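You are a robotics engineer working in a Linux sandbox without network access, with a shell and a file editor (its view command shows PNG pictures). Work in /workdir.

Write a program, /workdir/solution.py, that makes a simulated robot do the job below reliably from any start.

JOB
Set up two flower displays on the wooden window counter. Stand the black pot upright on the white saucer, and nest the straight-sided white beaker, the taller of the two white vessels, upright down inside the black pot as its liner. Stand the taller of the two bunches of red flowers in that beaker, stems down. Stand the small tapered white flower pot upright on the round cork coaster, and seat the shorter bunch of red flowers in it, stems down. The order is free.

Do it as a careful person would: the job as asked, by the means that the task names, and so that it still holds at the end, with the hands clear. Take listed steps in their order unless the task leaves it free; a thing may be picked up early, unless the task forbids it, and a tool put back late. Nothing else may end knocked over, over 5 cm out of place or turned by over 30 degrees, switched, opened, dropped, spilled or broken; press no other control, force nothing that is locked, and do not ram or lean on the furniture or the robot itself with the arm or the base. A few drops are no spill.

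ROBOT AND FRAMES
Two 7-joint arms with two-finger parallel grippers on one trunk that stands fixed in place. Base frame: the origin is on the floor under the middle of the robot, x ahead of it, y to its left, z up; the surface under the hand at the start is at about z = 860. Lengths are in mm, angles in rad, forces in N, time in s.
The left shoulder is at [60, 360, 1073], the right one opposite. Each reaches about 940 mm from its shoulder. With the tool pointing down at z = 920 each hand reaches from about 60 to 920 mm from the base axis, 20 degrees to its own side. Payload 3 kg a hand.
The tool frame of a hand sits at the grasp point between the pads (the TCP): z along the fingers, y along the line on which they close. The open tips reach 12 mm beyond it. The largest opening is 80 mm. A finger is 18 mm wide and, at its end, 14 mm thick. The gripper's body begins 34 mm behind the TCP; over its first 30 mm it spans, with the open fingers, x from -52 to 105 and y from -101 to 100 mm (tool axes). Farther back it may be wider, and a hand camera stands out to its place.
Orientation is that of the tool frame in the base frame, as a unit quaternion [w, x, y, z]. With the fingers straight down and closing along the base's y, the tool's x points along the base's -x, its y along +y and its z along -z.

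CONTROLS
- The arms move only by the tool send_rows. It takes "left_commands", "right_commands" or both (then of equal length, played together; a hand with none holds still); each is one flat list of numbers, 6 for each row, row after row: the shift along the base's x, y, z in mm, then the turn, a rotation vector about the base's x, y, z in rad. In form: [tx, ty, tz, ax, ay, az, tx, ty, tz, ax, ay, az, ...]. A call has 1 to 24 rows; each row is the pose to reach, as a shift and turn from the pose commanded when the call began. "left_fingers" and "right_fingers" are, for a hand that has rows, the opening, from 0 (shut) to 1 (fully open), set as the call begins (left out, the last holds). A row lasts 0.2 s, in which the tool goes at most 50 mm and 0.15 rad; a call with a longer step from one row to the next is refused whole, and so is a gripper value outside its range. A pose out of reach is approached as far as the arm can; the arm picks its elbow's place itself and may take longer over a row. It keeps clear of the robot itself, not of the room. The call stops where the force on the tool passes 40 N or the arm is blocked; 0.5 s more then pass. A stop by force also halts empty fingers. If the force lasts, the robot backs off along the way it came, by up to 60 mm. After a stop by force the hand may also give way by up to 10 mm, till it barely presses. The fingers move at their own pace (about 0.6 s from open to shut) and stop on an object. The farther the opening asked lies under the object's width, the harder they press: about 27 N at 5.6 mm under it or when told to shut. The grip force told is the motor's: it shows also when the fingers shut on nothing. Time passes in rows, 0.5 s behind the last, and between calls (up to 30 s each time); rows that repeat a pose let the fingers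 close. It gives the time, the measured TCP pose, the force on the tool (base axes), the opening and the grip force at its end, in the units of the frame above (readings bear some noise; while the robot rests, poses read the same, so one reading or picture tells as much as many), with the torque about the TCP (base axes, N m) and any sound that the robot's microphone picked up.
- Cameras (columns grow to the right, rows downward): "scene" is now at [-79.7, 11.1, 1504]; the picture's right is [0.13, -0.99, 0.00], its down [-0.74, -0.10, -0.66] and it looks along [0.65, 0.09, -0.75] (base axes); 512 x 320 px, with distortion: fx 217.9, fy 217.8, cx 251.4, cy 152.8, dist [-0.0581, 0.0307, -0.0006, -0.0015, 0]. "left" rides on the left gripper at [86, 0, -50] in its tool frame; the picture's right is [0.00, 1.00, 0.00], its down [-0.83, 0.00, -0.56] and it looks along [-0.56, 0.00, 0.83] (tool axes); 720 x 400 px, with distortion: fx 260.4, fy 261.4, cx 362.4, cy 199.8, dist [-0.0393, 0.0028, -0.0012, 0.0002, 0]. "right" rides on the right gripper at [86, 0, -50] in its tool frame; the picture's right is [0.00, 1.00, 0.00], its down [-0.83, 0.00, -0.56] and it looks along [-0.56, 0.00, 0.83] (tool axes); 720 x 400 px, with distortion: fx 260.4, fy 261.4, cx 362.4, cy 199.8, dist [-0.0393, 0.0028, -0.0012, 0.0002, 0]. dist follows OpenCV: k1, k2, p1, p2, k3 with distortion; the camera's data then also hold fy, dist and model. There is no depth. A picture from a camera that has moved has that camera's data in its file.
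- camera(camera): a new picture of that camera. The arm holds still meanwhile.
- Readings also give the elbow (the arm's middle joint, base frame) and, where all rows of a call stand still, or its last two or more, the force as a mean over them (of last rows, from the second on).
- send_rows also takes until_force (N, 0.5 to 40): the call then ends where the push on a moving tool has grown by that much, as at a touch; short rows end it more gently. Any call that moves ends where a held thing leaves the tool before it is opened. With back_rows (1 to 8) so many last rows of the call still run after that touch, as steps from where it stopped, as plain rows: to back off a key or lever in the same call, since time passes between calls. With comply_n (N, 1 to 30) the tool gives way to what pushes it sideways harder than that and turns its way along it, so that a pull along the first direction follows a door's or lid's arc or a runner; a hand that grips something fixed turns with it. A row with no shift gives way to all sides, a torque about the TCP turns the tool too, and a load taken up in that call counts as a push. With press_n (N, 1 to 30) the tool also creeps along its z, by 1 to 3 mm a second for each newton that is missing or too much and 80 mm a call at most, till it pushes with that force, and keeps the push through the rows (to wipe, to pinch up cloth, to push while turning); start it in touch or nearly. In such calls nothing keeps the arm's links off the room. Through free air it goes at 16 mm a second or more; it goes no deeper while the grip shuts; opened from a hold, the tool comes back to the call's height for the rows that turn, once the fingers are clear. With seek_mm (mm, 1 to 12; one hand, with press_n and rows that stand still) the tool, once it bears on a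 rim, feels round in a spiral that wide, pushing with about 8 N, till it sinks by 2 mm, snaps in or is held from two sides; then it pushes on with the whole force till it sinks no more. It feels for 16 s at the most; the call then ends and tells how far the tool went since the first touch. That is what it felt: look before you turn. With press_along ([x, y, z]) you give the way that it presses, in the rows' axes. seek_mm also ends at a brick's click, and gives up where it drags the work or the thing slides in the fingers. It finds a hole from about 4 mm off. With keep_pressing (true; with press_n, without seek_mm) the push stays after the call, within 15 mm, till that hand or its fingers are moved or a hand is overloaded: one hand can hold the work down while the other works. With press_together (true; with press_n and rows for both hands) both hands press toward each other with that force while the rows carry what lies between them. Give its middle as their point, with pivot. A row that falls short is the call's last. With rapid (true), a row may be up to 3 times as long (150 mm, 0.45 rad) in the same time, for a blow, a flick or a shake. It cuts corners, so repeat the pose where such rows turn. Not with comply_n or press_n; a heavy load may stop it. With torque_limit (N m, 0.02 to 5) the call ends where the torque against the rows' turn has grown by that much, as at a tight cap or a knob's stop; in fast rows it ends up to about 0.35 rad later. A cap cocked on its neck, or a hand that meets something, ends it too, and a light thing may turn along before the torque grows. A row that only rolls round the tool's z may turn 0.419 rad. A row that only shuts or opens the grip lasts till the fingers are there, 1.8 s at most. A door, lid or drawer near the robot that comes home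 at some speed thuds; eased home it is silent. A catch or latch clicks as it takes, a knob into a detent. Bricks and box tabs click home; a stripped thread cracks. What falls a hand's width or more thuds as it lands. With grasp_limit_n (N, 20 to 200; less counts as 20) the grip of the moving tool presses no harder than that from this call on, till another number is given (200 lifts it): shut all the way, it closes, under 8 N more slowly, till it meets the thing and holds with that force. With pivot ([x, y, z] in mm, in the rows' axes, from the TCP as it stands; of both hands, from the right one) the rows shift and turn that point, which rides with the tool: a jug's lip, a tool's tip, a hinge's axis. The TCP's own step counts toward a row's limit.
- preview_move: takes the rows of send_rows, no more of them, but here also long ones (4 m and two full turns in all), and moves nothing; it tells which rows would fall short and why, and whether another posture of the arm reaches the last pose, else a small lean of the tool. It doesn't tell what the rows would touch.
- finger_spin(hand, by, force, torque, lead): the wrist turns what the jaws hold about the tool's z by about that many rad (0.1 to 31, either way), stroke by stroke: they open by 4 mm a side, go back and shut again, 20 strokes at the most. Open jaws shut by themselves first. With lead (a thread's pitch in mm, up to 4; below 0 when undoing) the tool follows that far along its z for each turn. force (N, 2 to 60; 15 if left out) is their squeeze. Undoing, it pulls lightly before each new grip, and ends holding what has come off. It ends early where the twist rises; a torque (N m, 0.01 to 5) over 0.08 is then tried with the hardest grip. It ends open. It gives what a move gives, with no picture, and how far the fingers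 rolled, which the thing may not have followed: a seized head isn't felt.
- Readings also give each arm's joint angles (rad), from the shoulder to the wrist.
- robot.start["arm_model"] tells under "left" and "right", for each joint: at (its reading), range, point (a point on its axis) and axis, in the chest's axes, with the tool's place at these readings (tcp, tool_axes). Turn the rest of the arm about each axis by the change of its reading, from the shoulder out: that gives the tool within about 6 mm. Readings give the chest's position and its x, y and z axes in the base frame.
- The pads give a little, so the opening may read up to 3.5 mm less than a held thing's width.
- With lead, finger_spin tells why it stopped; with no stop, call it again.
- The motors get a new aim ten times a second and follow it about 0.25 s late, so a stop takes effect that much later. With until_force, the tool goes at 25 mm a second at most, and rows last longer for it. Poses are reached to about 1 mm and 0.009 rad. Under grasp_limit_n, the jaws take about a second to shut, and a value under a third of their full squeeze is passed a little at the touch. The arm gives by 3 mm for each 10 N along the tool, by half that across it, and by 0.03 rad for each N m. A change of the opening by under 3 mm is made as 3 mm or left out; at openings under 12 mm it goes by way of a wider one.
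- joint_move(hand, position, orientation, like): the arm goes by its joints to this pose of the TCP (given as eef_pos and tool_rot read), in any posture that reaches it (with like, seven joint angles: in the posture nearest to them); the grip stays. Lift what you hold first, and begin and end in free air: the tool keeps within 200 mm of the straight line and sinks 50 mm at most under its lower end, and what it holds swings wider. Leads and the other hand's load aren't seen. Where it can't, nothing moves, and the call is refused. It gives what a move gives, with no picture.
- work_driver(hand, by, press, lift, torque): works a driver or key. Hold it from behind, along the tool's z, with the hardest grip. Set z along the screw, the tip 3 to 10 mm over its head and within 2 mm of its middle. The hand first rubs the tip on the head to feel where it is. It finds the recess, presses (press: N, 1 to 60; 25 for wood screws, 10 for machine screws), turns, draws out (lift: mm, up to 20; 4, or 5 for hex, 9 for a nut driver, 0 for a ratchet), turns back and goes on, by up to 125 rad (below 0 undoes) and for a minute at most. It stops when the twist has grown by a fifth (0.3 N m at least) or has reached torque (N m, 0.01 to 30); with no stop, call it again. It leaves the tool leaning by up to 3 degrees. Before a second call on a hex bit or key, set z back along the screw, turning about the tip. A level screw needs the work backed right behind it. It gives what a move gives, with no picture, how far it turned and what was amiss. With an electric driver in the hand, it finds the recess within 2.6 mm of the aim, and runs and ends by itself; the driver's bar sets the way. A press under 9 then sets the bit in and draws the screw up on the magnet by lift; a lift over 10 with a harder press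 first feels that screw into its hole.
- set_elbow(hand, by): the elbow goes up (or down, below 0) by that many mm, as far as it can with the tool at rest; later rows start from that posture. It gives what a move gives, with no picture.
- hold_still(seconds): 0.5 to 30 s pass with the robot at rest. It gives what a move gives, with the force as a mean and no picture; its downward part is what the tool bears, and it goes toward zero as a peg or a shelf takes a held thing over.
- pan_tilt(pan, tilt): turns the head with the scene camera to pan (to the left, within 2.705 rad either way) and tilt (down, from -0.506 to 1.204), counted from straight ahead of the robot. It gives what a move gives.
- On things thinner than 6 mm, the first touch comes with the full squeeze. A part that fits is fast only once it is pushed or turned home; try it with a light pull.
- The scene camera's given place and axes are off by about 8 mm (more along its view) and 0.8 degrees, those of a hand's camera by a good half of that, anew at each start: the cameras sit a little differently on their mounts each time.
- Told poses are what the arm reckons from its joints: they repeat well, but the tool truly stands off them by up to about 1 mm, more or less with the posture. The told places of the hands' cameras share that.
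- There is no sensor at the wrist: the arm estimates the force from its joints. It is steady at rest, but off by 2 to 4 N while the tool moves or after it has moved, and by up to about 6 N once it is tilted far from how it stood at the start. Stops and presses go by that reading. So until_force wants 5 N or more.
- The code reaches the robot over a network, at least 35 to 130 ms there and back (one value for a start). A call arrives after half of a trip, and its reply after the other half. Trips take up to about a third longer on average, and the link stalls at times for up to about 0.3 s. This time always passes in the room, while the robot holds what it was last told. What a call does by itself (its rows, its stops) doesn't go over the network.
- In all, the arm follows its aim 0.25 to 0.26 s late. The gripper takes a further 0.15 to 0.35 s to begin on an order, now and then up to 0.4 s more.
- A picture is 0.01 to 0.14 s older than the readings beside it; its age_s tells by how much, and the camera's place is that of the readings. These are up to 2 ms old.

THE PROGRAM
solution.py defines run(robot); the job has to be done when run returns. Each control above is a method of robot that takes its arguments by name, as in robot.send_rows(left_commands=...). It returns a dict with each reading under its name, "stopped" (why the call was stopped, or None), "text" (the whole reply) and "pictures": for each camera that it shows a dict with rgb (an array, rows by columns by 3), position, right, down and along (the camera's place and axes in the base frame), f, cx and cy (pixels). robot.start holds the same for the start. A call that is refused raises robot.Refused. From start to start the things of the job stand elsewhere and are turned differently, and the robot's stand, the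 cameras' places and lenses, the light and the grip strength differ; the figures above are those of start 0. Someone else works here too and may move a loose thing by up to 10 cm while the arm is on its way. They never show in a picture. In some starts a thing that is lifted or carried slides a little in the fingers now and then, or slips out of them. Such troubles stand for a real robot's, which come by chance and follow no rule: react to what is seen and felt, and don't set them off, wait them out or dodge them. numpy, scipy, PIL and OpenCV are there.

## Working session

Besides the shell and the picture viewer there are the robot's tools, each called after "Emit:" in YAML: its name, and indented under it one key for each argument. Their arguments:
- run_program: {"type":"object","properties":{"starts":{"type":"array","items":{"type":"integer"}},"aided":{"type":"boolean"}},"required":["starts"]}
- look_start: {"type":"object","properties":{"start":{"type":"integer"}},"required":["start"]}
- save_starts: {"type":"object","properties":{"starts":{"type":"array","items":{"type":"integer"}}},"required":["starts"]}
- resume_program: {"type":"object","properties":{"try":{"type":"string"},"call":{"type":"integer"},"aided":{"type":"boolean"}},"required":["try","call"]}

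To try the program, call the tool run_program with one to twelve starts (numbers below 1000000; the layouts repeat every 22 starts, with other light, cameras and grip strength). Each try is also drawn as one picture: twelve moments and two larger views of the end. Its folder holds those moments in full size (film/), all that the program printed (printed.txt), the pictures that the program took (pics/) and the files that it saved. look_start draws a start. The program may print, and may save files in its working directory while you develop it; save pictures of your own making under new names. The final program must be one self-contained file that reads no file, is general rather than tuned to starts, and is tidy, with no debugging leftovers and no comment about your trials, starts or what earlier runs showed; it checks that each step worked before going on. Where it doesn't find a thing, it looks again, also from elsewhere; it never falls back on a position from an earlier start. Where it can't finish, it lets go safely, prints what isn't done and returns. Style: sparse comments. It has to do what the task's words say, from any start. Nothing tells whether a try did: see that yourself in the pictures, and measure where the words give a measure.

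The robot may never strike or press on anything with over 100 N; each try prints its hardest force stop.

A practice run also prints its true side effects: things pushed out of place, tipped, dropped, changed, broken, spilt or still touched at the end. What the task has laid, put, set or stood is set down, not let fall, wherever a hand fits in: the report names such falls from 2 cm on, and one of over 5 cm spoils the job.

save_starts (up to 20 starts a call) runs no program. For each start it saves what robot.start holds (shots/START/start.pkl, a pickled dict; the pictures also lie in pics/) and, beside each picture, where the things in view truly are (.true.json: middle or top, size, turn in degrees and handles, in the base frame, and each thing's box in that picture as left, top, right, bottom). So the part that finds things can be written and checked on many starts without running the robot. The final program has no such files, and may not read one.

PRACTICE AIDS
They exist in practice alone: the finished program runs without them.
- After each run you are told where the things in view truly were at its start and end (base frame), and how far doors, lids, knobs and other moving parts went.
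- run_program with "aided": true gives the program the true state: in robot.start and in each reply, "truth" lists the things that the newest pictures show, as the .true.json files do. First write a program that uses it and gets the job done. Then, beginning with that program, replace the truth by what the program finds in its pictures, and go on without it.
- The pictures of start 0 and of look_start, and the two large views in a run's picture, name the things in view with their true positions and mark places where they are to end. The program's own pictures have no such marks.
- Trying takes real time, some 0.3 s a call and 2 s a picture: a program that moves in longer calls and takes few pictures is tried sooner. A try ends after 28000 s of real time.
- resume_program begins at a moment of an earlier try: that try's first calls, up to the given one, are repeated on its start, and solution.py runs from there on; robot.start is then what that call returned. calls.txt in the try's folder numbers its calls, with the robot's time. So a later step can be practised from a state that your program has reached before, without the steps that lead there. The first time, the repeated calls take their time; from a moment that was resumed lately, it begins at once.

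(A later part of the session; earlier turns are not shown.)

View /workdir/dev/scenes0.png

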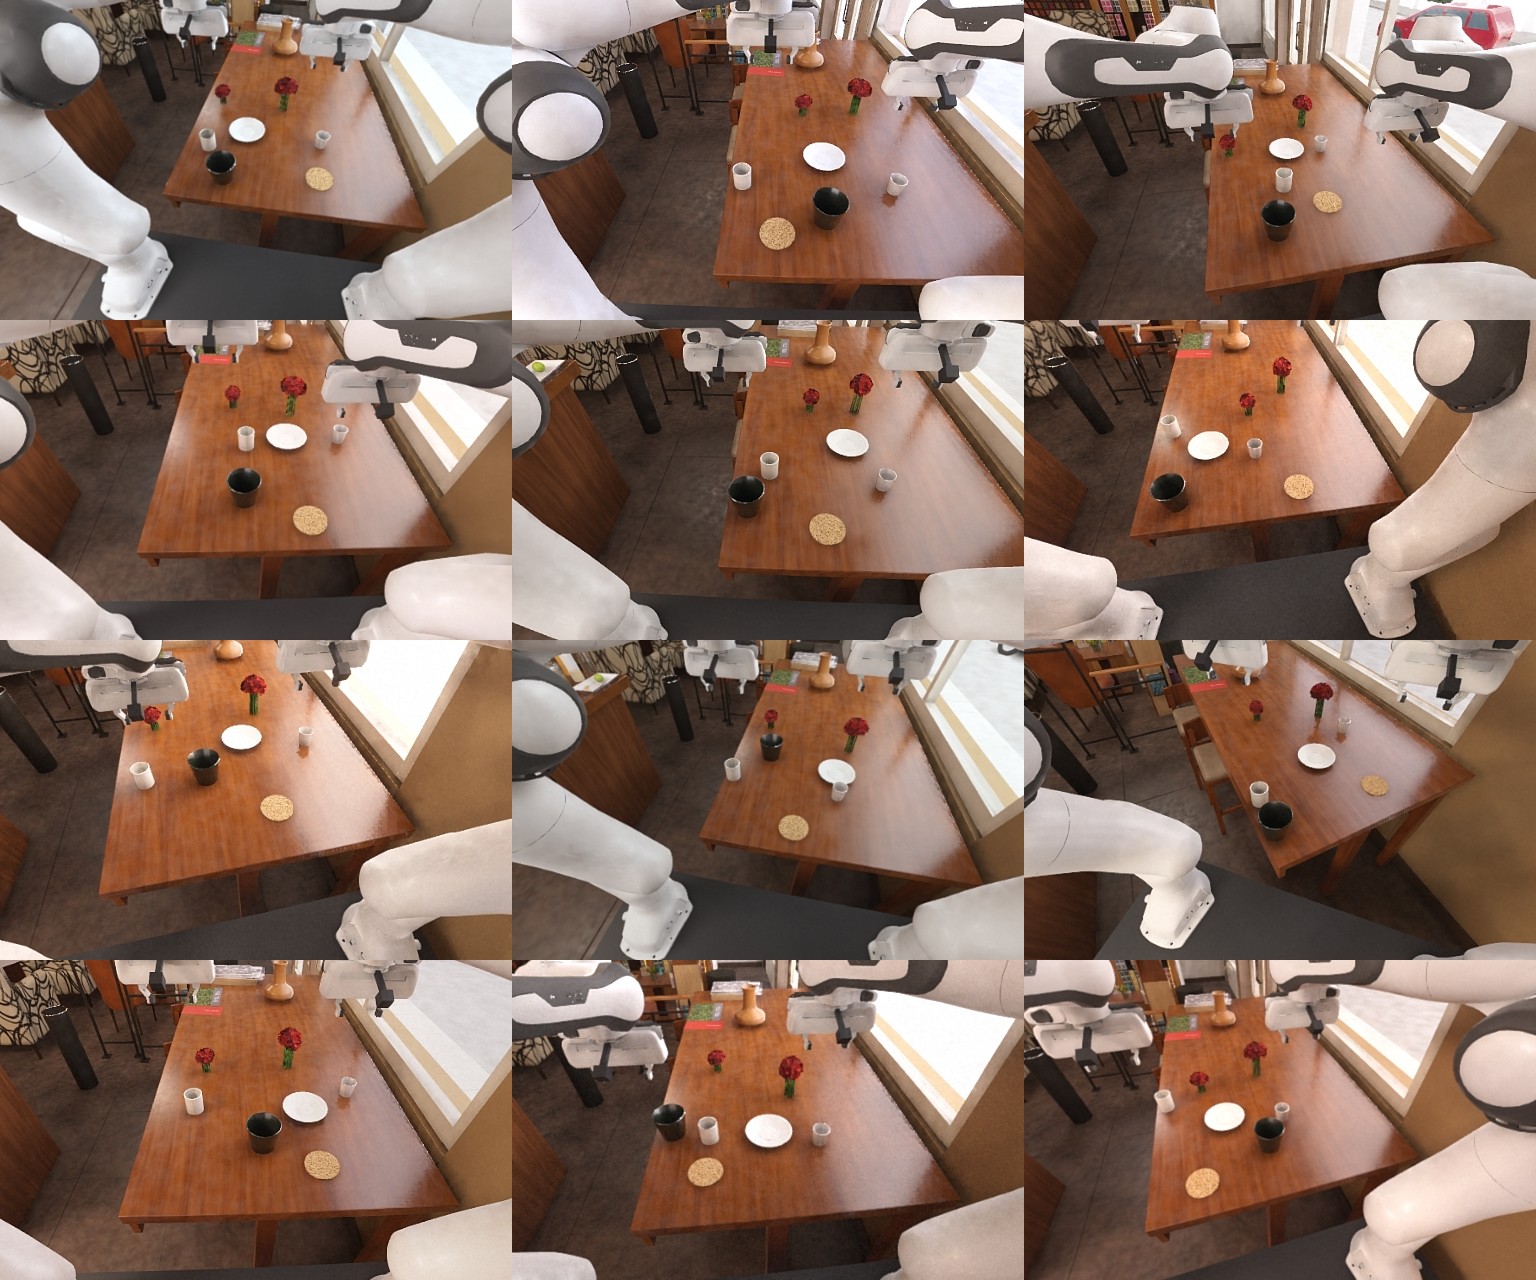

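View /workdir/dev/scenes1.png

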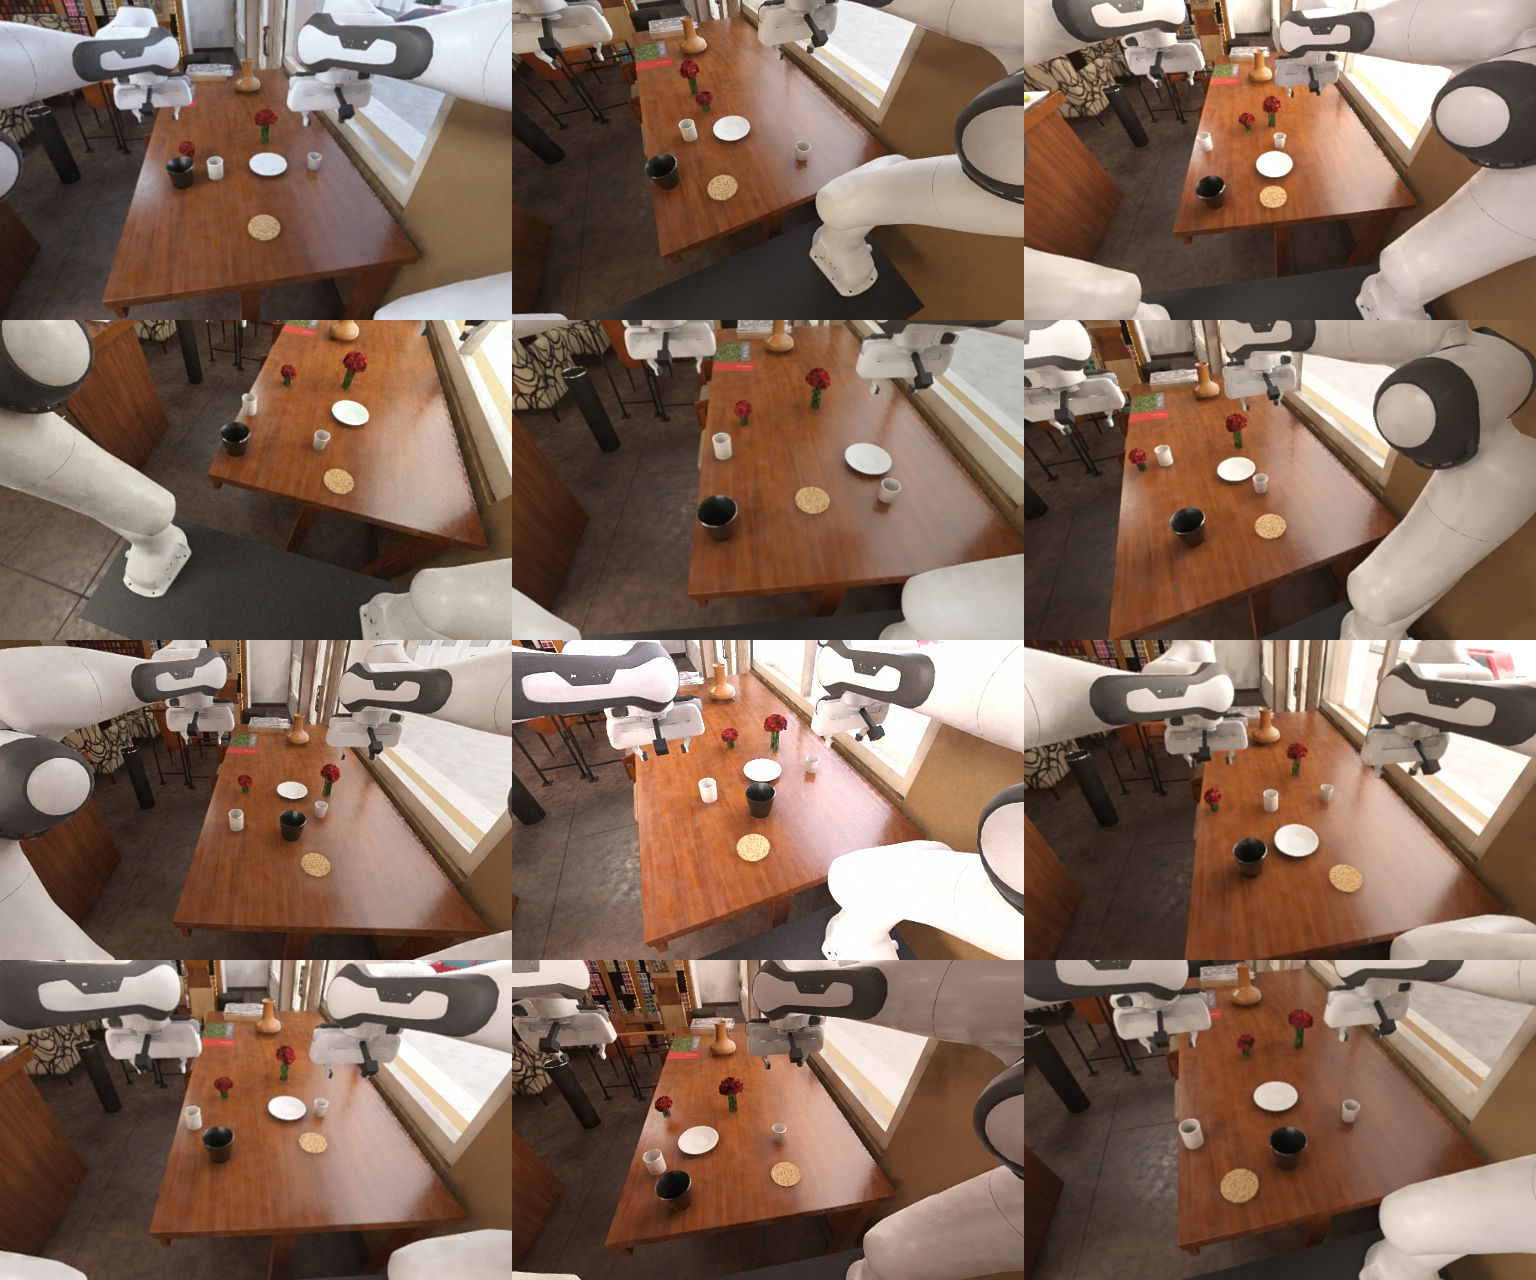

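```bash
cd /workdir; python3 - <<'E'
import pickle,numpy as np,cv2
ims=[]
for s in (1,2,5,7,10,12,17,19):
    p=pickle.load(open(f'/workdir/shots/{s}/start.pkl','rb'))['pictures']
    ims.append(np.hstack([p['right']['rgb'],p['left']['rgb']]))
cv2.imwrite('dev/hands0.png',np.vstack(ims[:4])[:,:,::-1])
cv2.imwrite('dev/hands1.png',np.vstack(ims[4:])[:,:,::-1])
E
```

```text
(no output)
```

View /workdir/dev/hands0.png

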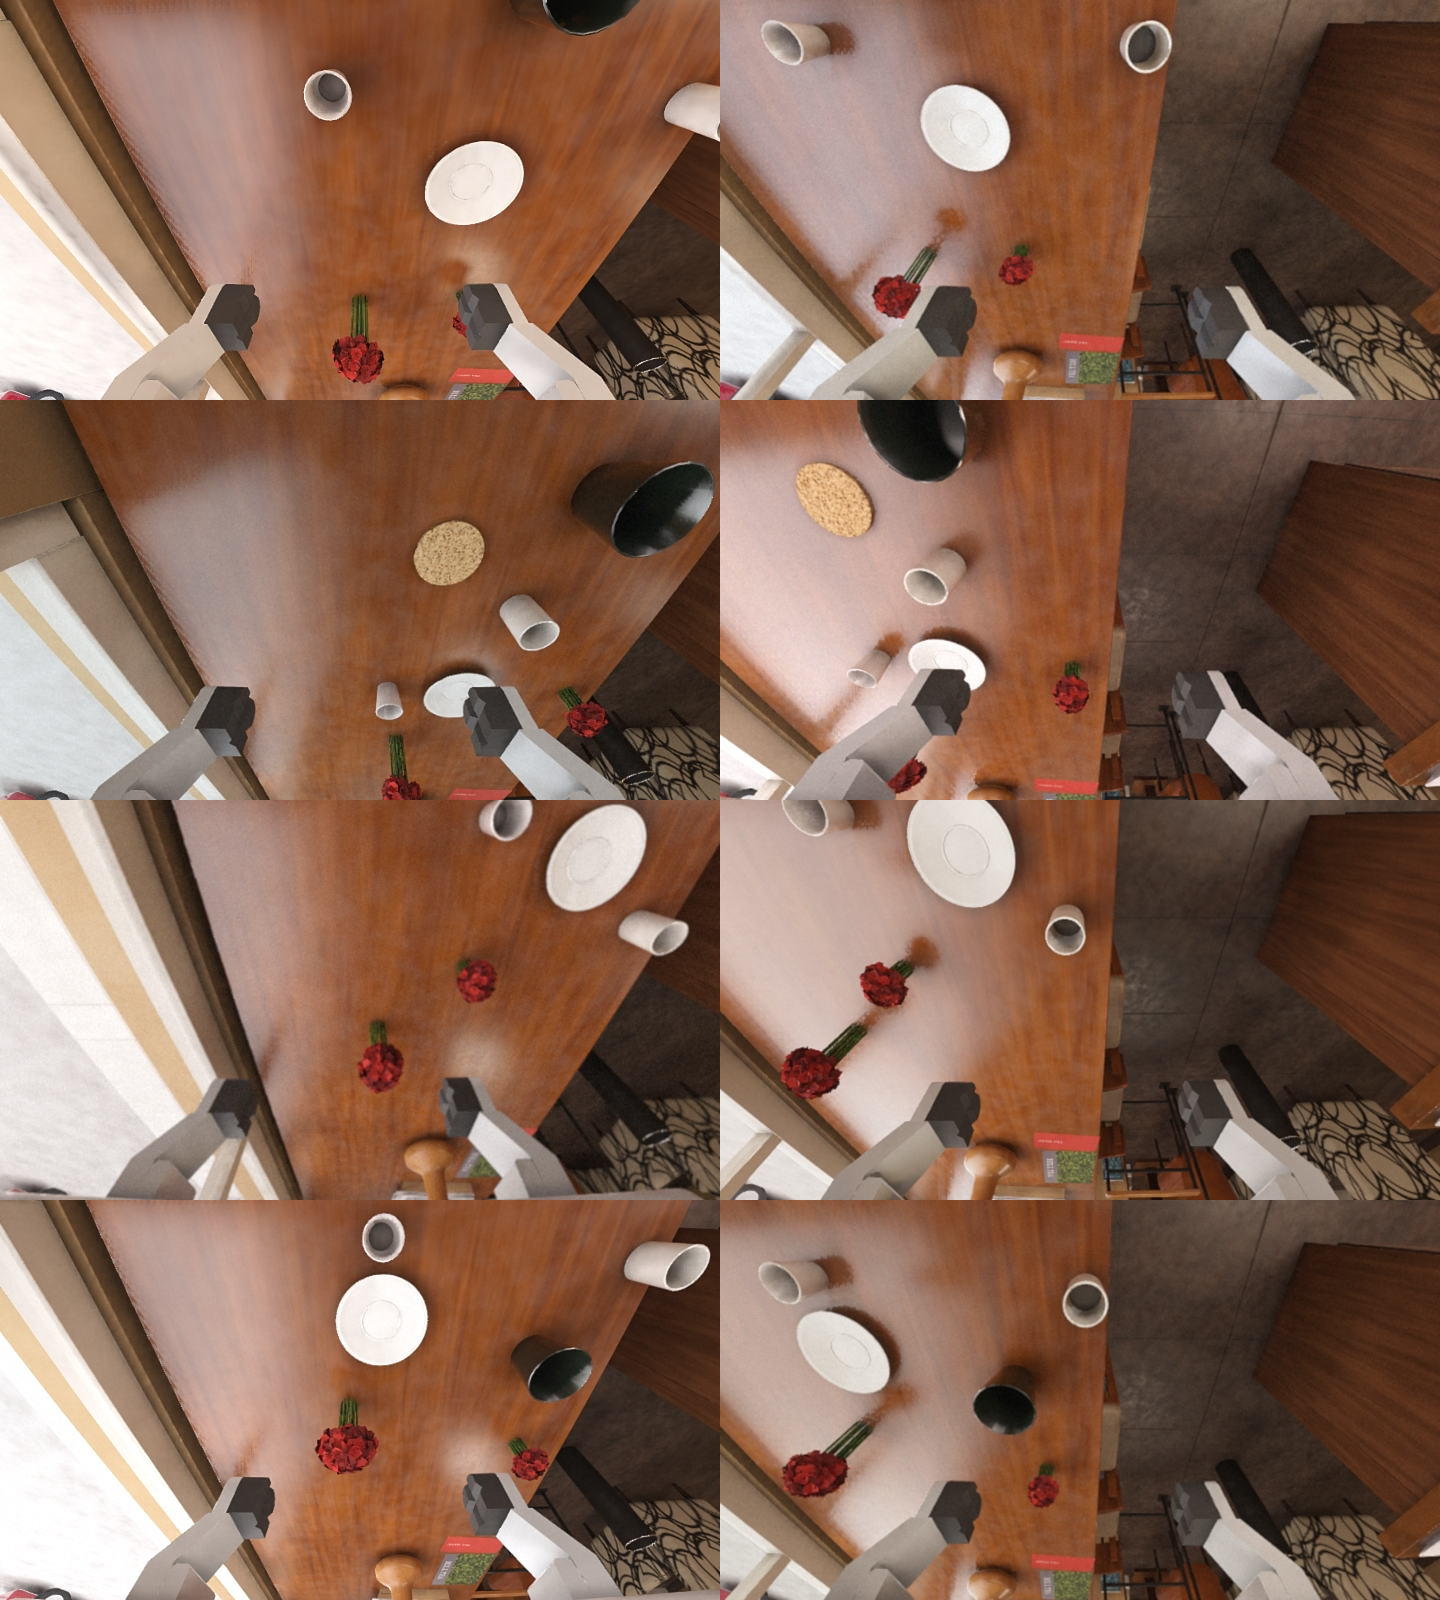

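Emit:
look_start:
  start: 2

```text
clock: 0.0
left_eef_pos: [483.8, 33.7, 1172.2]
left_tool_rot: [0.0, 0.0, 1.0, 0.0]
left_wrist_force: [0.0, 0.0, 0.0]
left_moment: [0.0, 0.0, 0.0]
left_gripper_width: 79.9
left_finger_force: 0.1
left_joint angles: [0.597, -0.087, 0.058, 1.911, 0.005, 1.319, 0.651]
left_elbow: [102.0, 326.1, 1395.0]
right_eef_pos: [411.2, -432.6, 1160.8]
right_tool_rot: [0.0, 0.0, 1.0, 0.0]
right_wrist_force: [0.0, 0.0, 0.0]
right_moment: [0.0, 0.0, 0.0]
right_gripper_width: 79.9
right_finger_force: 0.0
right_joint angles: [-0.138, -0.639, -0.052, 2.442, -0.031, 1.339, -0.173]
right_elbow: [-62.0, -347.0, 1376.0]
chest position: [0.2, -0.1, 1073.0]
chest axes: [[1.0, 0.0, 0.0], [0.0, 1.0, 0.0], [0.0, 0.0, 1.0]]
head pan, tilt: [-0.182, 0.637]
pictures: runs/003_start2/pics/000_scene.png, runs/003_start2/pics/000_right.png, runs/003_start2/pics/000_left.png
```

```bash
cd /workdir; cat > dev/base.py <<'E'
import numpy as np, cv2, pickle, json
from scipy.spatial.transform import Rotation as Rot
def unit(v):
    v=np.asarray(v,float); return v/np.linalg.norm(v)
def quat2R(q): return Rot.from_quat([q[1],q[2],q[3],q[0]]).as_matrix()
def R2quat(R):
    x,y,z,w=Rot.from_matrix(R).as_quat(); return [float(w),float(x),float(y),float(z)]
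DOWN=np.diag([-1.,1,-1])
def toolR(yaw,tilt,roll=0):
    """yaw: heading; tilt: lean of fingers from straight down toward the heading; roll about tool z"""
    return Rot.from_euler('z',yaw).as_matrix()@Rot.from_euler('y',-tilt).as_matrix()@DOWN@Rot.from_euler('z',roll).as_matrix()
class Bot:
    def __init__(s,robot): s.r=robot; s.st=dict(robot.start); s.truth=robot.start.get('truth')
    def up(s,r):
        s.st.update(r)
        if r.get('truth'): s.truth=r['truth']
        return r
    def pose(s,h): return np.array(s.st[h+'_eef_pos'],float),quat2R(s.st[h+'_tool_rot'])
    def move(s,h,p,R=None,step=40,rstep=0.12,fingers=None,**kw):
        p0,R0=s.pose(h); p=np.asarray(p,float)
        if R is None: R=R0
        rv=Rot.from_matrix(R@R0.T).as_rotvec(); d=p-p0
        n=int(max(1,np.ceil(np.linalg.norm(d)/step),np.ceil(np.linalg.norm(rv)/rstep)))
        done=0
        while done<n:
            k=min(24,n-done)
            rows=[np.r_[d*(i+1)/n,rv*(i+1)/n] for i in range(k)]
            a={h+'_commands':[float(x) for x in np.ravel(rows)]}
            if fingers is not None: a[h+'_fingers']=fingers
            r=s.up(s.r.send_rows(**a,**kw)); done+=k
            if r['stopped']: print('STOP',r['stopped']); break
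        return r
    def grip(s,h,w,**kw):
        return s.up(s.r.send_rows(**{h+'_commands':[0.]*6,h+'_fingers':float(w/80)},**kw))
    def jm(s,h,p,R,like=None):
        kw={} if like is None else {'like':[float(x) for x in like]}
        return s.up(s.r.joint_move(hand=h,position=[float(x) for x in p],orientation=R2quat(R),**kw))
    def cam(s,c): return s.up(s.r.camera(camera=c))['pictures'][c]
    def show(s,h,tag=''):
        p,R=s.pose(h); print(tag,h,p,'z',R[:,2].round(2),'F',s.st[h+'_wrist_force'],'M',s.st[h+'_moment'],'w',s.st[h+'_gripper_width'],s.st[h+'_finger_force'],s.st[h+'_joint angles'],'t',s.st['clock'])
E
cat > solution.py <<'E'
import sys; sys.path.insert(0,'/workdir/dev')
from base import *
def run(robot):
    b=Bot(robot)
    print(robot.start['truth'])
    import os; print(os.getcwd(), os.listdir('.'))
    # tall bunch 771,-39 ; short 781,252
    r=b.move('right',[640,-120,1100],toolR(0.5,0.3)); print(r['text']); print(r.keys(), r['pictures'].keys())
    b.cam('right')
    r=b.move('right',[680,-90,1000],toolR(0.5,0.6)); b.show('right'); b.cam('right'); b.cam('left'); b.cam('scene')
    r=b.move('right',[700,-80,990],toolR(0.5,0.9)); b.show('right'); b.cam('right')
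    r=b.move('right',[640,-120,1120],toolR(0.5,0.3))
    r=b.move('left',[720,252,1050],toolR(0,0.4)); b.show('left'); b.cam('left')
    r=b.move('left',[730,252,930],toolR(0,0.5)); b.show('left'); b.cam('left'); b.cam('right')
    r=b.move('left',[720,252,1080],toolR(0,0.0)); b.show('left'); b.cam('left')
    r=b.move('left',[570,244,1000],toolR(0,0.0)); b.show('left'); b.cam('left')
    r=b.move('left',[430,159,1020],toolR(0,0.0)); b.show('left'); b.cam('left')
    r=b.move('left',[352,159,1000],toolR(0,0.0)); b.show('left'); b.cam('left')
    r=b.move('left',[300,159,1000],toolR(0,0.0)); b.show('left'); b.cam('left')
    r=b.move('left',[500,159,1150],toolR(0,0.0)); b.show('left'); b.cam('left')
    r=b.move('right',[640,-200,1000],toolR(0,0.0)); b.show('right'); b.cam('right')
    r=b.move('right',[530,-200,960],toolR(0,0.0)); b.show('right'); b.cam('right')
    r=robot.preview_move(right_commands=[400,0,0,0,0,0,400,0,0,0,-1.0,0]); print(r['text']); print({k:v for k,v in r.items() if k!='text'})
E
```

```text
(no output)
```

Emit:
run_program:
  starts: [0]
  aided: true

```text
start 0: the program ran to its end; ended at 23 s after 31 calls; force stops 0; side effects: none; picture: runs/004_start0/film.png
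truly, at the start (base frame, mm): flower pot middle [352.0, 159.0, 903.0], turned 95.0 degrees; saucer middle [591.0, 107.0, 870.0], turned 174.0 degrees; beaker middle [486.0, 244.0, 895.0], turned 43.0 degrees; bunch of flowers middle [771.0, -39.0, 945.0], turned -83.0 degrees; shelf cup top [486.0, 244.0, 864.0], turned 43.0 degrees; flower pot middle [565.0, -200.0, 888.0], turned -159.0 degrees; coaster middle [391.0, -186.0, 863.0], turned 170.0 degrees; bunch of flowers middle [781.0, 252.0, 910.0], turned 145.0 degrees; flowers red pot top [565.0, -200.0, 865.0], turned -159.0 degrees
truly, at the end (base frame, mm): flower pot middle [352.0, 159.0, 903.0], turned 95.0 degrees; saucer middle [591.0, 107.0, 870.0], turned 174.0 degrees; beaker middle [486.0, 244.0, 895.0], turned 43.0 degrees; bunch of flowers middle [771.0, -39.0, 945.0], turned -83.0 degrees; shelf cup top [486.0, 244.0, 864.0], turned 43.0 degrees; flower pot middle [565.0, -200.0, 888.0], turned -159.0 degrees; coaster middle [391.0, -186.0, 863.0], turned 170.0 degrees; bunch of flowers middle [781.0, 252.0, 910.0], turned 145.0 degrees; flowers red pot top [565.0, -200.0, 865.0], turned -159.0 degrees
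1, -0.01, 0.876, 0.237] t 13.5
 left [ 429.8  159.3 1019.9] z [-0. -0. -1.] F [1.2, 2.0, 1.9] M [-0.09, -0.03, -0.03] w 80.0 0.2 [0.209, -0.332, 0.283, 2.553, 0.119, 0.909, 0.403] t 15.2
 left [352.8 158.7 999.6] z [-0.01  0.   -1.  ] F [-1.2, -0.5, 1.9] M [0.06, -0.16, -0.13] w 80.0 0.1 [0.295, -0.524, 0.319, 2.761, 0.202, 0.899, 0.443] t 16.4
 left [ 299.1  159.  1000.2] z [ 0.   -0.01 -1.  ] F [0.3, -1.6, 3.2] M [0.3, -0.03, -0.02] w 80.0 0.1 [0.382, -0.709, 0.342, 2.883, 0.274, 0.951, 0.485] t 17.5
 left [ 500.7  159.8 1150.1] z [-0.  0. -1.] F [-2.2, 0.9, 2.1] M [-0.25, -0.28, -0.15] w 80.0 0.0 [0.175, -0.241, 0.229, 2.124, 0.056, 1.258, 0.379] t 19.6
 right [ 640.2 -199.5 1000.2] z [-0.   -0.01 -1.  ] F [0.2, 1.8, 0.9] M [-0.05, 0.06, 0.05] w 80.0 0.1 [0.185, 0.234, 0.093, 1.953, -0.031, 0.958, 0.295] t 21.2
 right [ 529.7 -200.5  959.7] z [ 0.  0. -1.] F [-0.3, -1.4, 1.0] M [0.27, 0.02, 0.02] w 80.0 0.0 [0.206, 0.003, 0.12, 2.381, 0.003, 0.756, 0.326] t 22.5
right hand would fall short: row 1, 2 (row 1: the arm is stretched; short by 85.0 mm and 0.0 rad; another posture of the arm reaches the last pose)
{'stopped': None, 'right hand would fall short': 'row 1, 2 (row 1: the arm is stretched; short by 85.0 mm and 0.0 rad; another posture of the arm reaches the last pose)', 'truth': [{'name': 'flower pot', 'centre': [352.0, 159.0, 903.0], 'size': [100.0, 95.0, 85.0], 'yaw': 95.0, 'tilt': 0, 'foot_top_z': [860.0, 945.0]}, {'name': 'saucer', 'centre': [591.0, 107.0, 870.0], 'size': [150.0, 148.0, 20.0], 'yaw': 174.0, 'tilt': 0, 'foot_top_z': [860.0, 880.0]}, {'name': 'beaker', 'centre': [486.0, 244.0, 895.0], 'size': [58.0, 58.0, 70.0], 'yaw': 43.0, 'tilt': 0, 'foot_top_z': [860.0, 930.0]}, {'name': 'bunch of flowers', 'centre': [771.0, -39.0, 945.0], 'size': [108.0, 89.0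, 170.0], 'yaw': -83.0, 'tilt': 0, 'foot_top_z': [860.0, 1030.0]}, {'name': 'shelf cup', 'top': [486.0, 244.0, 864.0], 'size': [38.0, 38.0], 'yaw': 43.0}, {'name': 'flower pot', 'centre': [565.0, -200.0, 888.0], 'size': [54.0, 51.0, 55.0], 'yaw': -159.0, 'tilt': 0, 'foot_top_z': [860.0, 915.0]}, {'name': 'coaster', 'centre': [391.0, -186.0, 863.0], 'size': [100.0, 100.0, 6.0], 'yaw': 170.0, 'tilt': 0, 'foot_top_z': [860.0, 866.0]}, {'name': 'bunch of flowers', 'centre': [781.0, 252.0, 910.0], 'size': [84.0, 68.0, 99.0], 'yaw': 145.0, 'tilt': 0, 'foot_top_z': [860.0, 959.0]}, {'name': 'flowers red pot', 'top': [565.0, -200.0, 865.0], 'size': [28.0, 28.0], 'yaw': -159.0}], 'pictures': {}}
```

```bash
cd /workdir; ls runs/004_start0 runs/004_start0/*/; cut -c1-400 runs/004_start0/printed.txt | head -40; cat runs/004_start0/calls.txt | cut -c1-200 | head -20
```

```text
runs/004_start0:
calls.txt
film
film.png
pics
printed.txt
solution.py

runs/004_start0/film/:
00_0s.png
01_0s.png
02_3s.png
03_3s.png
04_9s.png
05_9s.png
06_14s.png
07_14s.png
08_20s.png
09_20s.png
10_23s.png
11_23s.png

runs/004_start0/pics/:
000_left.json
000_left.png
000_right.json
000_right.png
000_scene.json
000_scene.png
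002_right.json
002_right.png
004_right.json
004_right.png
005_left.json
005_left.png
006_scene.json
006_scene.png
008_right.json
008_right.png
011_left.json
011_left.png
014_left.json
014_left.png
015_right.json
015_right.png
017_left.json
017_left.png
019_left.json
019_left.png
022_left.json
022_left.png
024_left.json
024_left.png
026_left.json
026_left.png
029_left.json
029_left.png
031_right.json
031_right.png
033_right.json
033_right.png
[{'name': 'flower pot', 'centre': [352.0, 159.0, 903.0], 'size': [100.0, 95.0, 85.0], 'yaw': 95.0, 'tilt': 0, 'foot_top_z': [860.0, 945.0]}, {'name': 'saucer', 'centre': [591.0, 107.0, 870.0], 'size': [150.0, 148.0, 20.0], 'yaw': 174.0, 'tilt': 0, 'foot_top_z': [860.0, 880.0]}, {'name': 'beaker', 'centre': [486.0, 244.0, 895.0], 'size': [58.0, 58.0, 70.0], 'yaw': 43.0, 'tilt': 0, 'foot_top_z': [86
/workdir/runs/004_start0 ['.link', 'solution.py', 'printed.txt', 'pics']
clock: 1.6
left_eef_pos: [630.4, 277.5, 1199.9]
left_tool_rot: [0.0, 0.001, 1.0, 0.0]
left_wrist_force: [-0.3, 0.2, 0.2]
left_moment: [0.0, 0.0, -0.03]
left_gripper_width: 80.0
left_finger_force: 0.0
left_joint angles: [0.07, 0.044, 0.077, 1.682, -0.003, 1.415, 0.145]
left_elbow: [156.1, 346.8, 1385.0]
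right_eef_pos: [640.3, -120.3, 1101.1]
right_tool_rot: [0.144, -0.245, 0.958, 0.038]
right_wrist_force: [-0.8, -1.9, 0.0]
right_moment: [0.14, -0.07, 0.07]
right_gripper_width: 80.0
right_finger_force: 0.1
right_joint angles: [0.284, 0.075, 0.103, 1.988, 0.038, 0.784, -0.14]
right_elbow: [158.9, -322.0, 1382.1]
right joints allow a turn about the tool's z of: [2.094, -3.491]
chest position: [0.0, -0.1, 1073.0]
chest axes: [[1.0, 0.0, 0.0002], [0.0, 1.0, 0.0], [-0.0002, 0.0, 1.0]]
head pan, tilt: [0.131, 0.85]
dict_keys(['stopped', 'text', 'clock', 'left_eef_pos', 'left_tool_rot', 'left_wrist_force', 'left_moment', 'left_gripper_width', 'left_finger_force', 'left_joint angles', 'left_elbow', 'right_eef_pos', 'right_tool_rot', 'right_wrist_force', 'right_moment', 'right_gripper_width', 'right_finger_force', 'right_joint angles', 'right_elbow', "right joints allow a turn about the tool's z of", 'chest pos
 right [679.4 -89.6 999.5] z [ 0.49  0.27 -0.83] F [-0.6, -0.8, -0.2] M [0.03, 0.0, 0.08] w 80.0 0.1 [0.286, 0.291, 0.134, 2.121, 0.089, 0.138, -0.182] t 3.2
 right [700.5 -79.9 989.5] z [ 0.69  0.38 -0.62] F [-2.0, 0.4, 0.0] M [-0.11, -0.04, 0.13] w 80.0 0.0 [0.073, 0.449, 0.38, 2.145, 0.12, -0.33, -0.293] t 4.8
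 left [ 719.5  251.5 1050. ] z [ 0.39  0.   -0.92] F [-1.2, -0.5, 2.2] M [0.12, -0.18, 0.01] w 80.0 0.2 [0.101, 0.215, 0.07, 1.976, -0.152, 0.564, 0.276] t 8.4
 left [730.1 252.4 931.3] z [ 0.48  0.   -0.88] F [-1.0, -0.6, 3.0] M [0.12, -0.08, -0.02] w 80.0 0.0 [0.176, 0.424, -0.04, 2.056, -0.309, 0.173, 0.436] t 9.9
 left [ 719.8  252.4 1078.8] z [ 0.   -0.01 -1.  ] F [-0.2, 0.7, 3.1] M [-0.17, -0.16, -0.11] w 80.0 0.0 [0.051, 0.372, 0.131, 1.546, -0.045, 1.227, 0.192] t 11.8
 left [ 570.   243.7 1000.1] z [ 0.01  0.01 -1.  ] F [0.9, -0.7, 1.7] M [0.18, 0.04, -0.08] w 80.0 0.0 [0.068, 0.01, 0.157, 2.251, -0.01, 0.876, 0.237] t 13.5
 left [ 429.8  159.3 1019.9] z [-0. -0. -1.] F [1.2, 2.0, 1.9] M [-0.09, -0.03, -0.03] w 80.0 0.2 [0.209, -0.332, 0.283, 2.553, 0.119, 0.909, 0.403] t 15.2
 left [352.8 158.7 999.6] z [-0.01  0.   -1.  ] F [-1.2, -0.5, 1.9] M [0.06, -0.16, -0.13] w 80.0 0.1 [0.295, -0.524, 0.319, 2.761, 0.202, 0.899, 0.443] t 16.4
 left [ 299.1  159.  1000.2] z [ 0.   -0.01 -1.  ] F [0.3, -1.6, 3.2] M [0.3, -0.03, -0.02] w 80.0 0.1 [0.382, -0.709, 0.342, 2.883, 0.274, 0.951, 0.485] t 17.5
 left [ 500.7  159.8 1150.1] z [-0.  0. -1.] F [-2.2, 0.9, 2.1] M [-0.25, -0.28, -0.15] w 80.0 0.0 [0.175, -0.241, 0.229, 2.124, 0.056, 1.258, 0.379] t 19.6
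 right [ 640.2 -199.5 1000.2] z [-0.   -0.01 -1.  ] F [0.2, 1.8, 0.9] M [-0.05, 0.06, 0.05] w 80.0 0.1 [0.185, 0.234, 0.093, 1.953, -0.031, 0.958, 0.295] t 21.2
 right [ 529.7 -200.5  959.7] z [ 0.  0. -1.] F [-0.3, -1.4, 1.0] M [0.27, 0.02, 0.02] w 80.0 0.0 [0.206, 0.003, 0.12, 2.381, 0.003, 0.756, 0.326] t 22.5
right hand would fall short: row 1, 2 (row 1: the arm is stretched; short by 85.0 mm and 0.0 rad; another posture of the arm reaches the last pose)
{'stopped': None, 'right hand would fall short': 'row 1, 2 (row 1: the arm is stretched; short by 85.0 mm and 0.0 rad; another posture of the arm reaches the last pose)', 'truth': [{'name': 'flower pot', 'centre': [352.0, 159.0, 903.0], 'size': [100.0, 95.0, 85.0], 'yaw': 95.0, 'tilt': 0, 'foot_top_z': [860.0, 945.0]}, {'name': 'saucer', 'centre': [591.0, 107.0, 870.0], 'size': [150.0, 148.0, 20.0
1 1.6 s send_rows
2 1.9 s camera
3 3.2 s send_rows
4 3.3 s camera
5 3.4 s camera
6 3.5 s camera
7 4.8 s send_rows
8 4.9 s camera
9 6.7 s send_rows
10 8.4 s send_rows
11 8.5 s camera
12 9.9 s send_rows
13 10.0 s camera
14 10.1 s camera
15 11.8 s send_rows
16 11.9 s camera
17 13.5 s send_rows
18 13.6 s camera
19 15.2 s send_rows
20 15.2 s camera
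```

View /workdir/runs/004_start0/film.png

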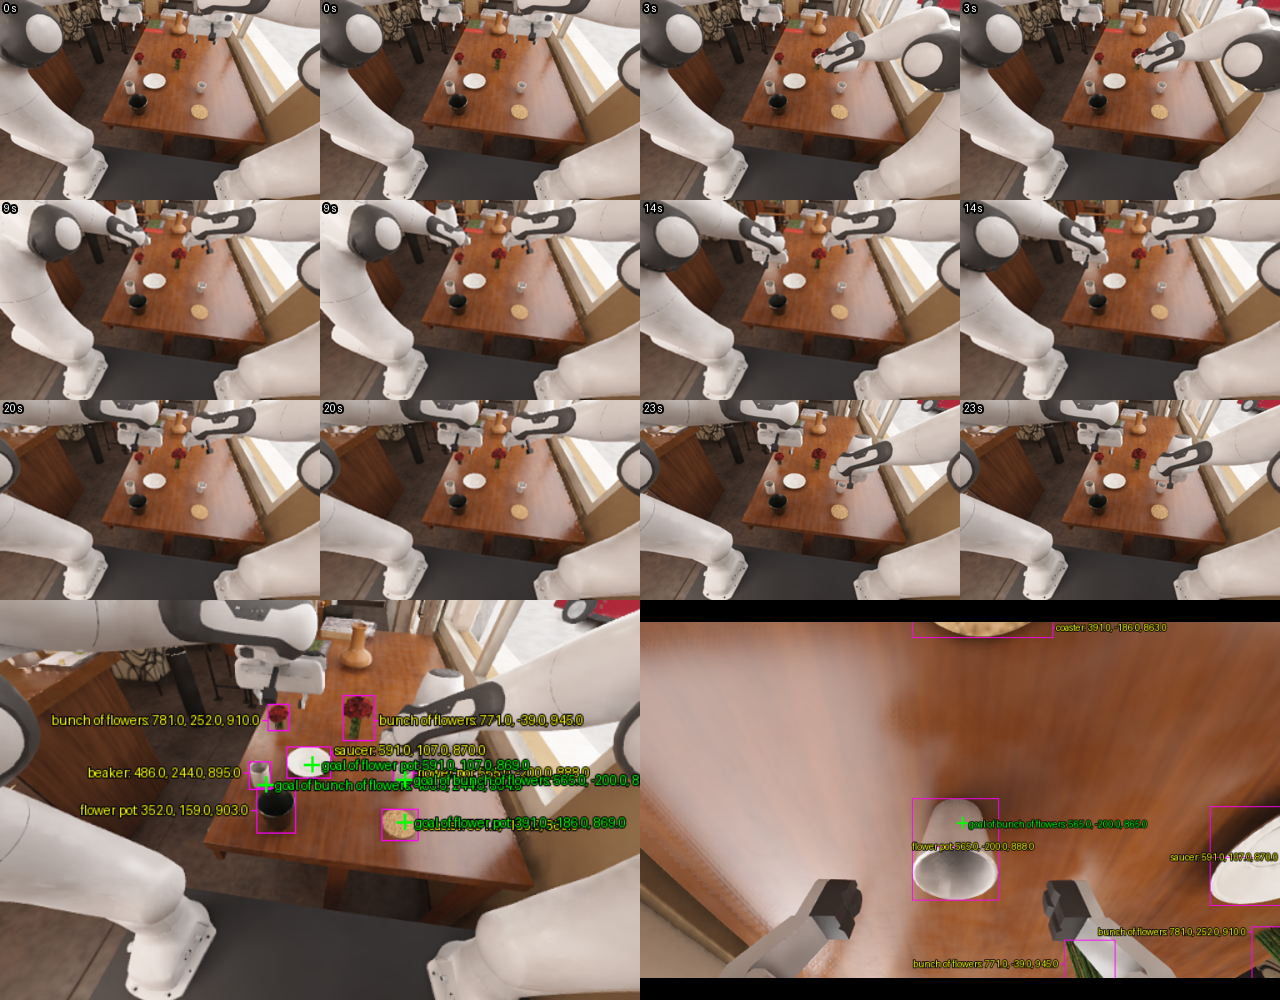

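```bash
cd /workdir; cat > dev/mont.py <<'E'
import sys,cv2,numpy as np,glob,os
# usage: mont.py out cols scale rundir name...
out,cols,sc,d=sys.argv[1],int(sys.argv[2]),float(sys.argv[3]),sys.argv[4]
ims=[]
for n in sys.argv[5:]:
    for f in sorted(glob.glob(f'{d}/pics/{n}*.png')):
        im=cv2.imread(f); im=cv2.resize(im,(int(720*sc),int(400*sc)),interpolation=cv2.INTER_AREA)
        cv2.putText(im,os.path.basename(f)[:-4],(3,14),0,0.45,(0,255,255),1); ims.append(im)
while len(ims)%cols: ims.append(np.zeros_like(ims[0]))
cv2.imwrite(out,np.vstack([np.hstack(ims[i:i+cols]) for i in range(0,len(ims),cols)]))
E
python3 dev/mont.py dev/m.png 2 1 runs/004_start0 004 008 014 015 017 019 022 031
```

```text
(no output)
```

View /workdir/dev/m.png

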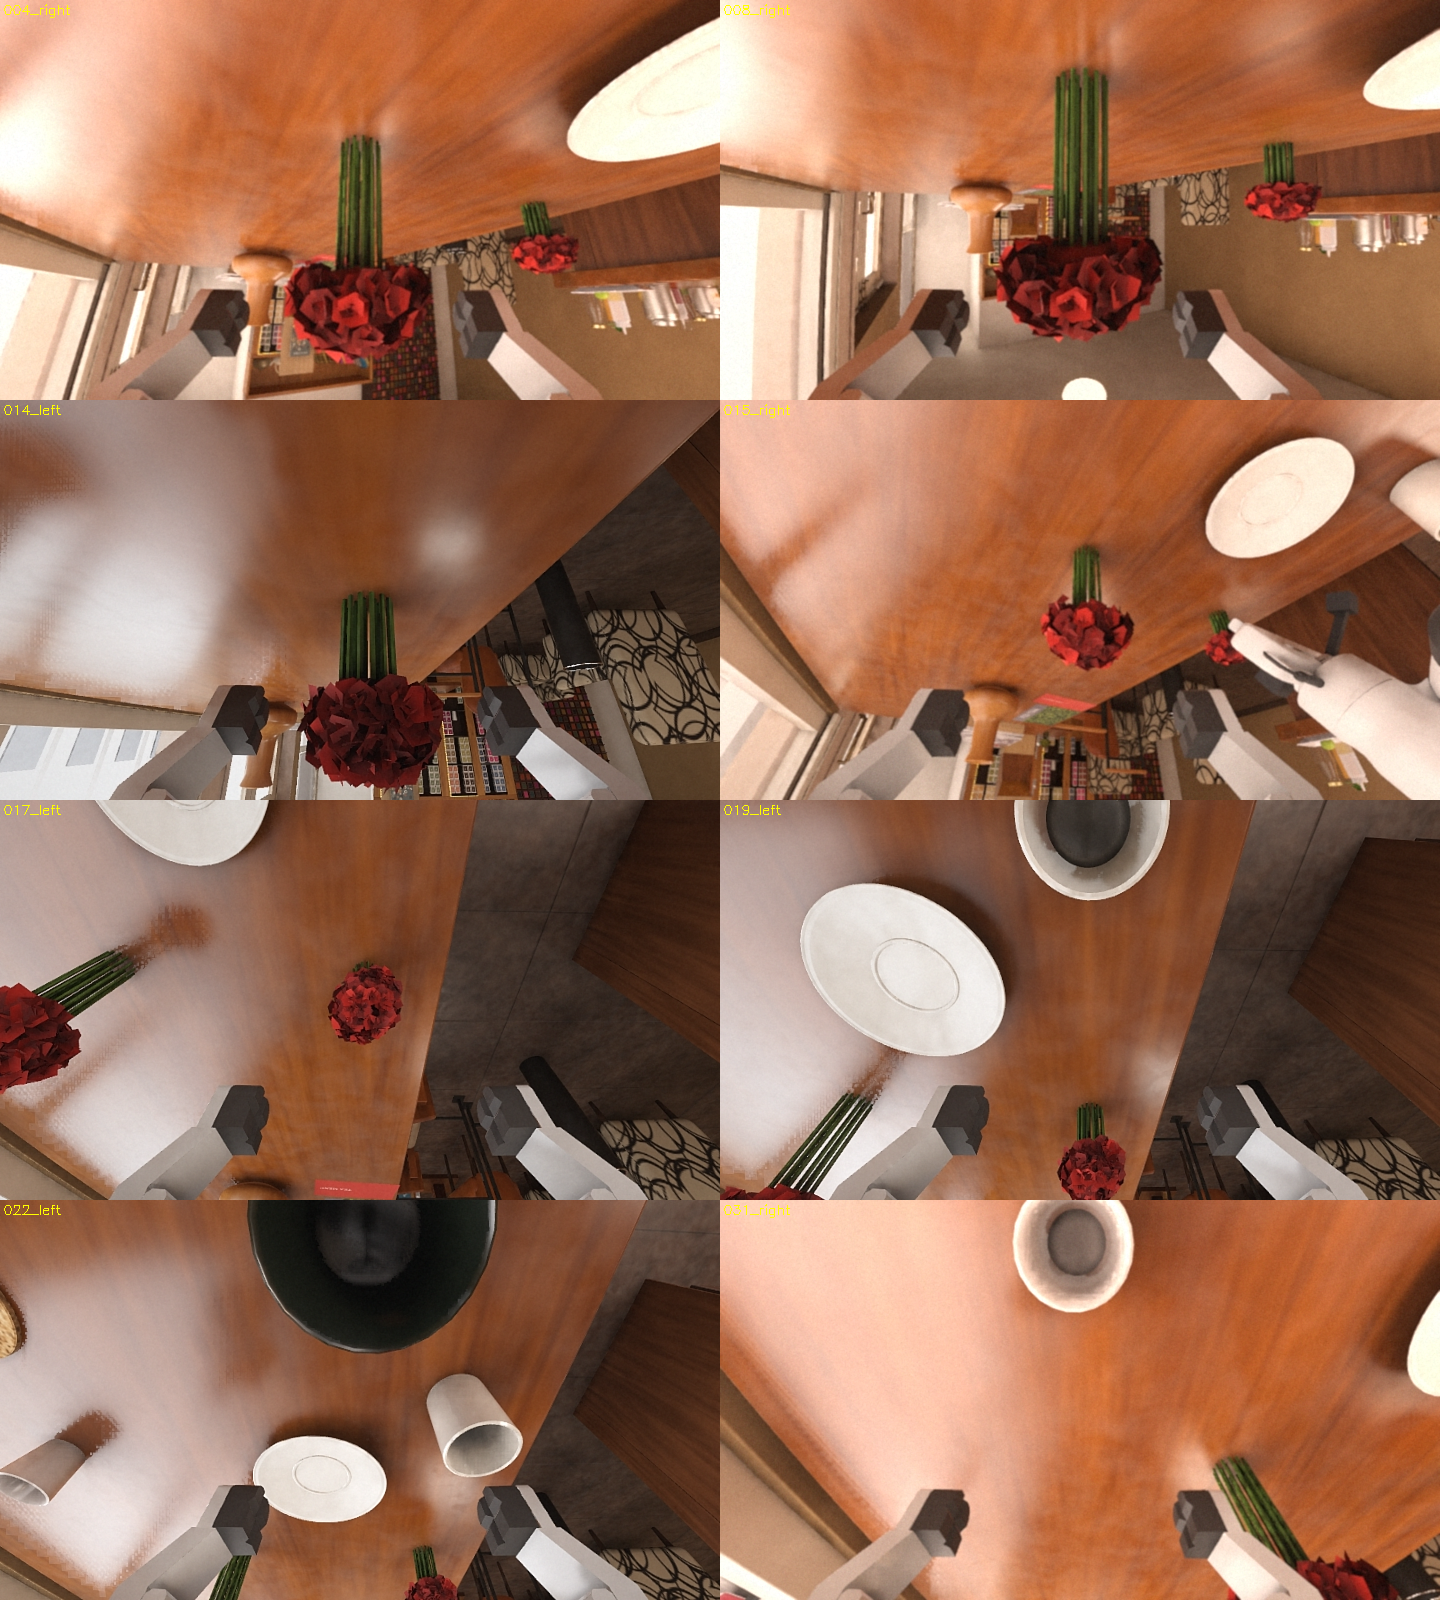

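```bash
cd /workdir; cat >> dev/base.py <<'E'
def loadpic(f):
    f=f[:-4] if f.endswith('.png') else f
    p={k:(np.array(v) if isinstance(v,list) else v) for k,v in json.load(open(f+'.json')).items()}
    p['rgb']=cv2.imread(f+'.png')[:,:,::-1].copy(); return p
def project(pic,P):
    d=np.asarray(P,float)-pic['position']
    z=d@pic['along']; x=d@pic['right']/z; y=d@pic['down']/z
    k1,k2,p1,p2,k3=pic['dist']; r2=x*x+y*y; g=1+r2*(k1+r2*(k2+r2*k3))
    u=x*g+2*p1*x*y+p2*(r2+2*x*x); v=y*g+p1*(r2+2*y*y)+2*p2*x*y
    return np.stack([pic['f']*u+pic['cx'],pic['fy']*v+pic['cy']],-1)
def rect(pic,o,a,b,ra,rb,s=4,grid=10):
    A,B=np.meshgrid(np.arange(ra[0],ra[1],1/s),np.arange(rb[1],rb[0],-1/s))
    uv=project(pic,np.asarray(o)+A[...,None]*np.asarray(a)+B[...,None]*np.asarray(b)).astype(np.float32)
    im=cv2.remap(pic['rgb'],uv[...,0],uv[...,1],cv2.INTER_CUBIC)[:,:,::-1].copy()
    ov=im.copy()
    if grid:
      for x in range(int(np.ceil(ra[0]/grid))*grid,int(ra[1]),grid):
        X=int((x-ra[0])*s); cv2.line(ov,(X,0),(X,im.shape[0]),(255,255,0),1)
      for y in range(int(np.ceil(rb[0]/grid))*grid,int(rb[1]),grid):
        Y=int((rb[1]-y)*s); cv2.line(ov,(0,Y),(im.shape[1],Y),(255,255,0),1)
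      im=cv2.addWeighted(im,.7,ov,.3,0)
      for x in range(int(np.ceil(ra[0]/grid/2))*grid*2,int(ra[1]),grid*2): cv2.putText(im,str(x),(int((x-ra[0])*s)-8,10),0,.35,(255,0,0),1)
      for y in range(int(np.ceil(rb[0]/grid/2))*grid*2,int(rb[1]),grid*2): cv2.putText(im,str(y),(0,int((rb[1]-y)*s)+3),0,.35,(255,0,0),1)
    return im
def side(pic,c,ra=(-70,70),rb=(-10,190),s=4):
    c=np.array([c[0],c[1],860.]); d=c-pic['position']; d[2]=0; d=unit(d)
    return rect(pic,c,[d[1],-d[0],0],[0,0,1],ra,rb,s)
E
python3 - <<'E'
import sys; sys.path.insert(0,'/workdir/dev')
from base import *
d='/workdir/runs/004_start0/pics/'
ims=[side(loadpic(d+'008_right'),(771,-39)),side(loadpic(d+'014_left'),(781,252)),side(loadpic(d+'008_right'),(781,252))]
print(loadpic(d+'008_right')['position'],loadpic(d+'014_left')['position'])
cv2.imwrite('/workdir/dev/m.png',np.hstack(ims))
im=cv2.imread(d+'015_right.png'); cv2.imwrite('/workdir/dev/m2.png',cv2.resize(im[170:400,470:720],None,fx=4,fy=4,interpolation=cv2.INTER_CUBIC))
E
```

```text
[ 620.2 -124.2  953.9] [629.7 252.3 933.8]
```

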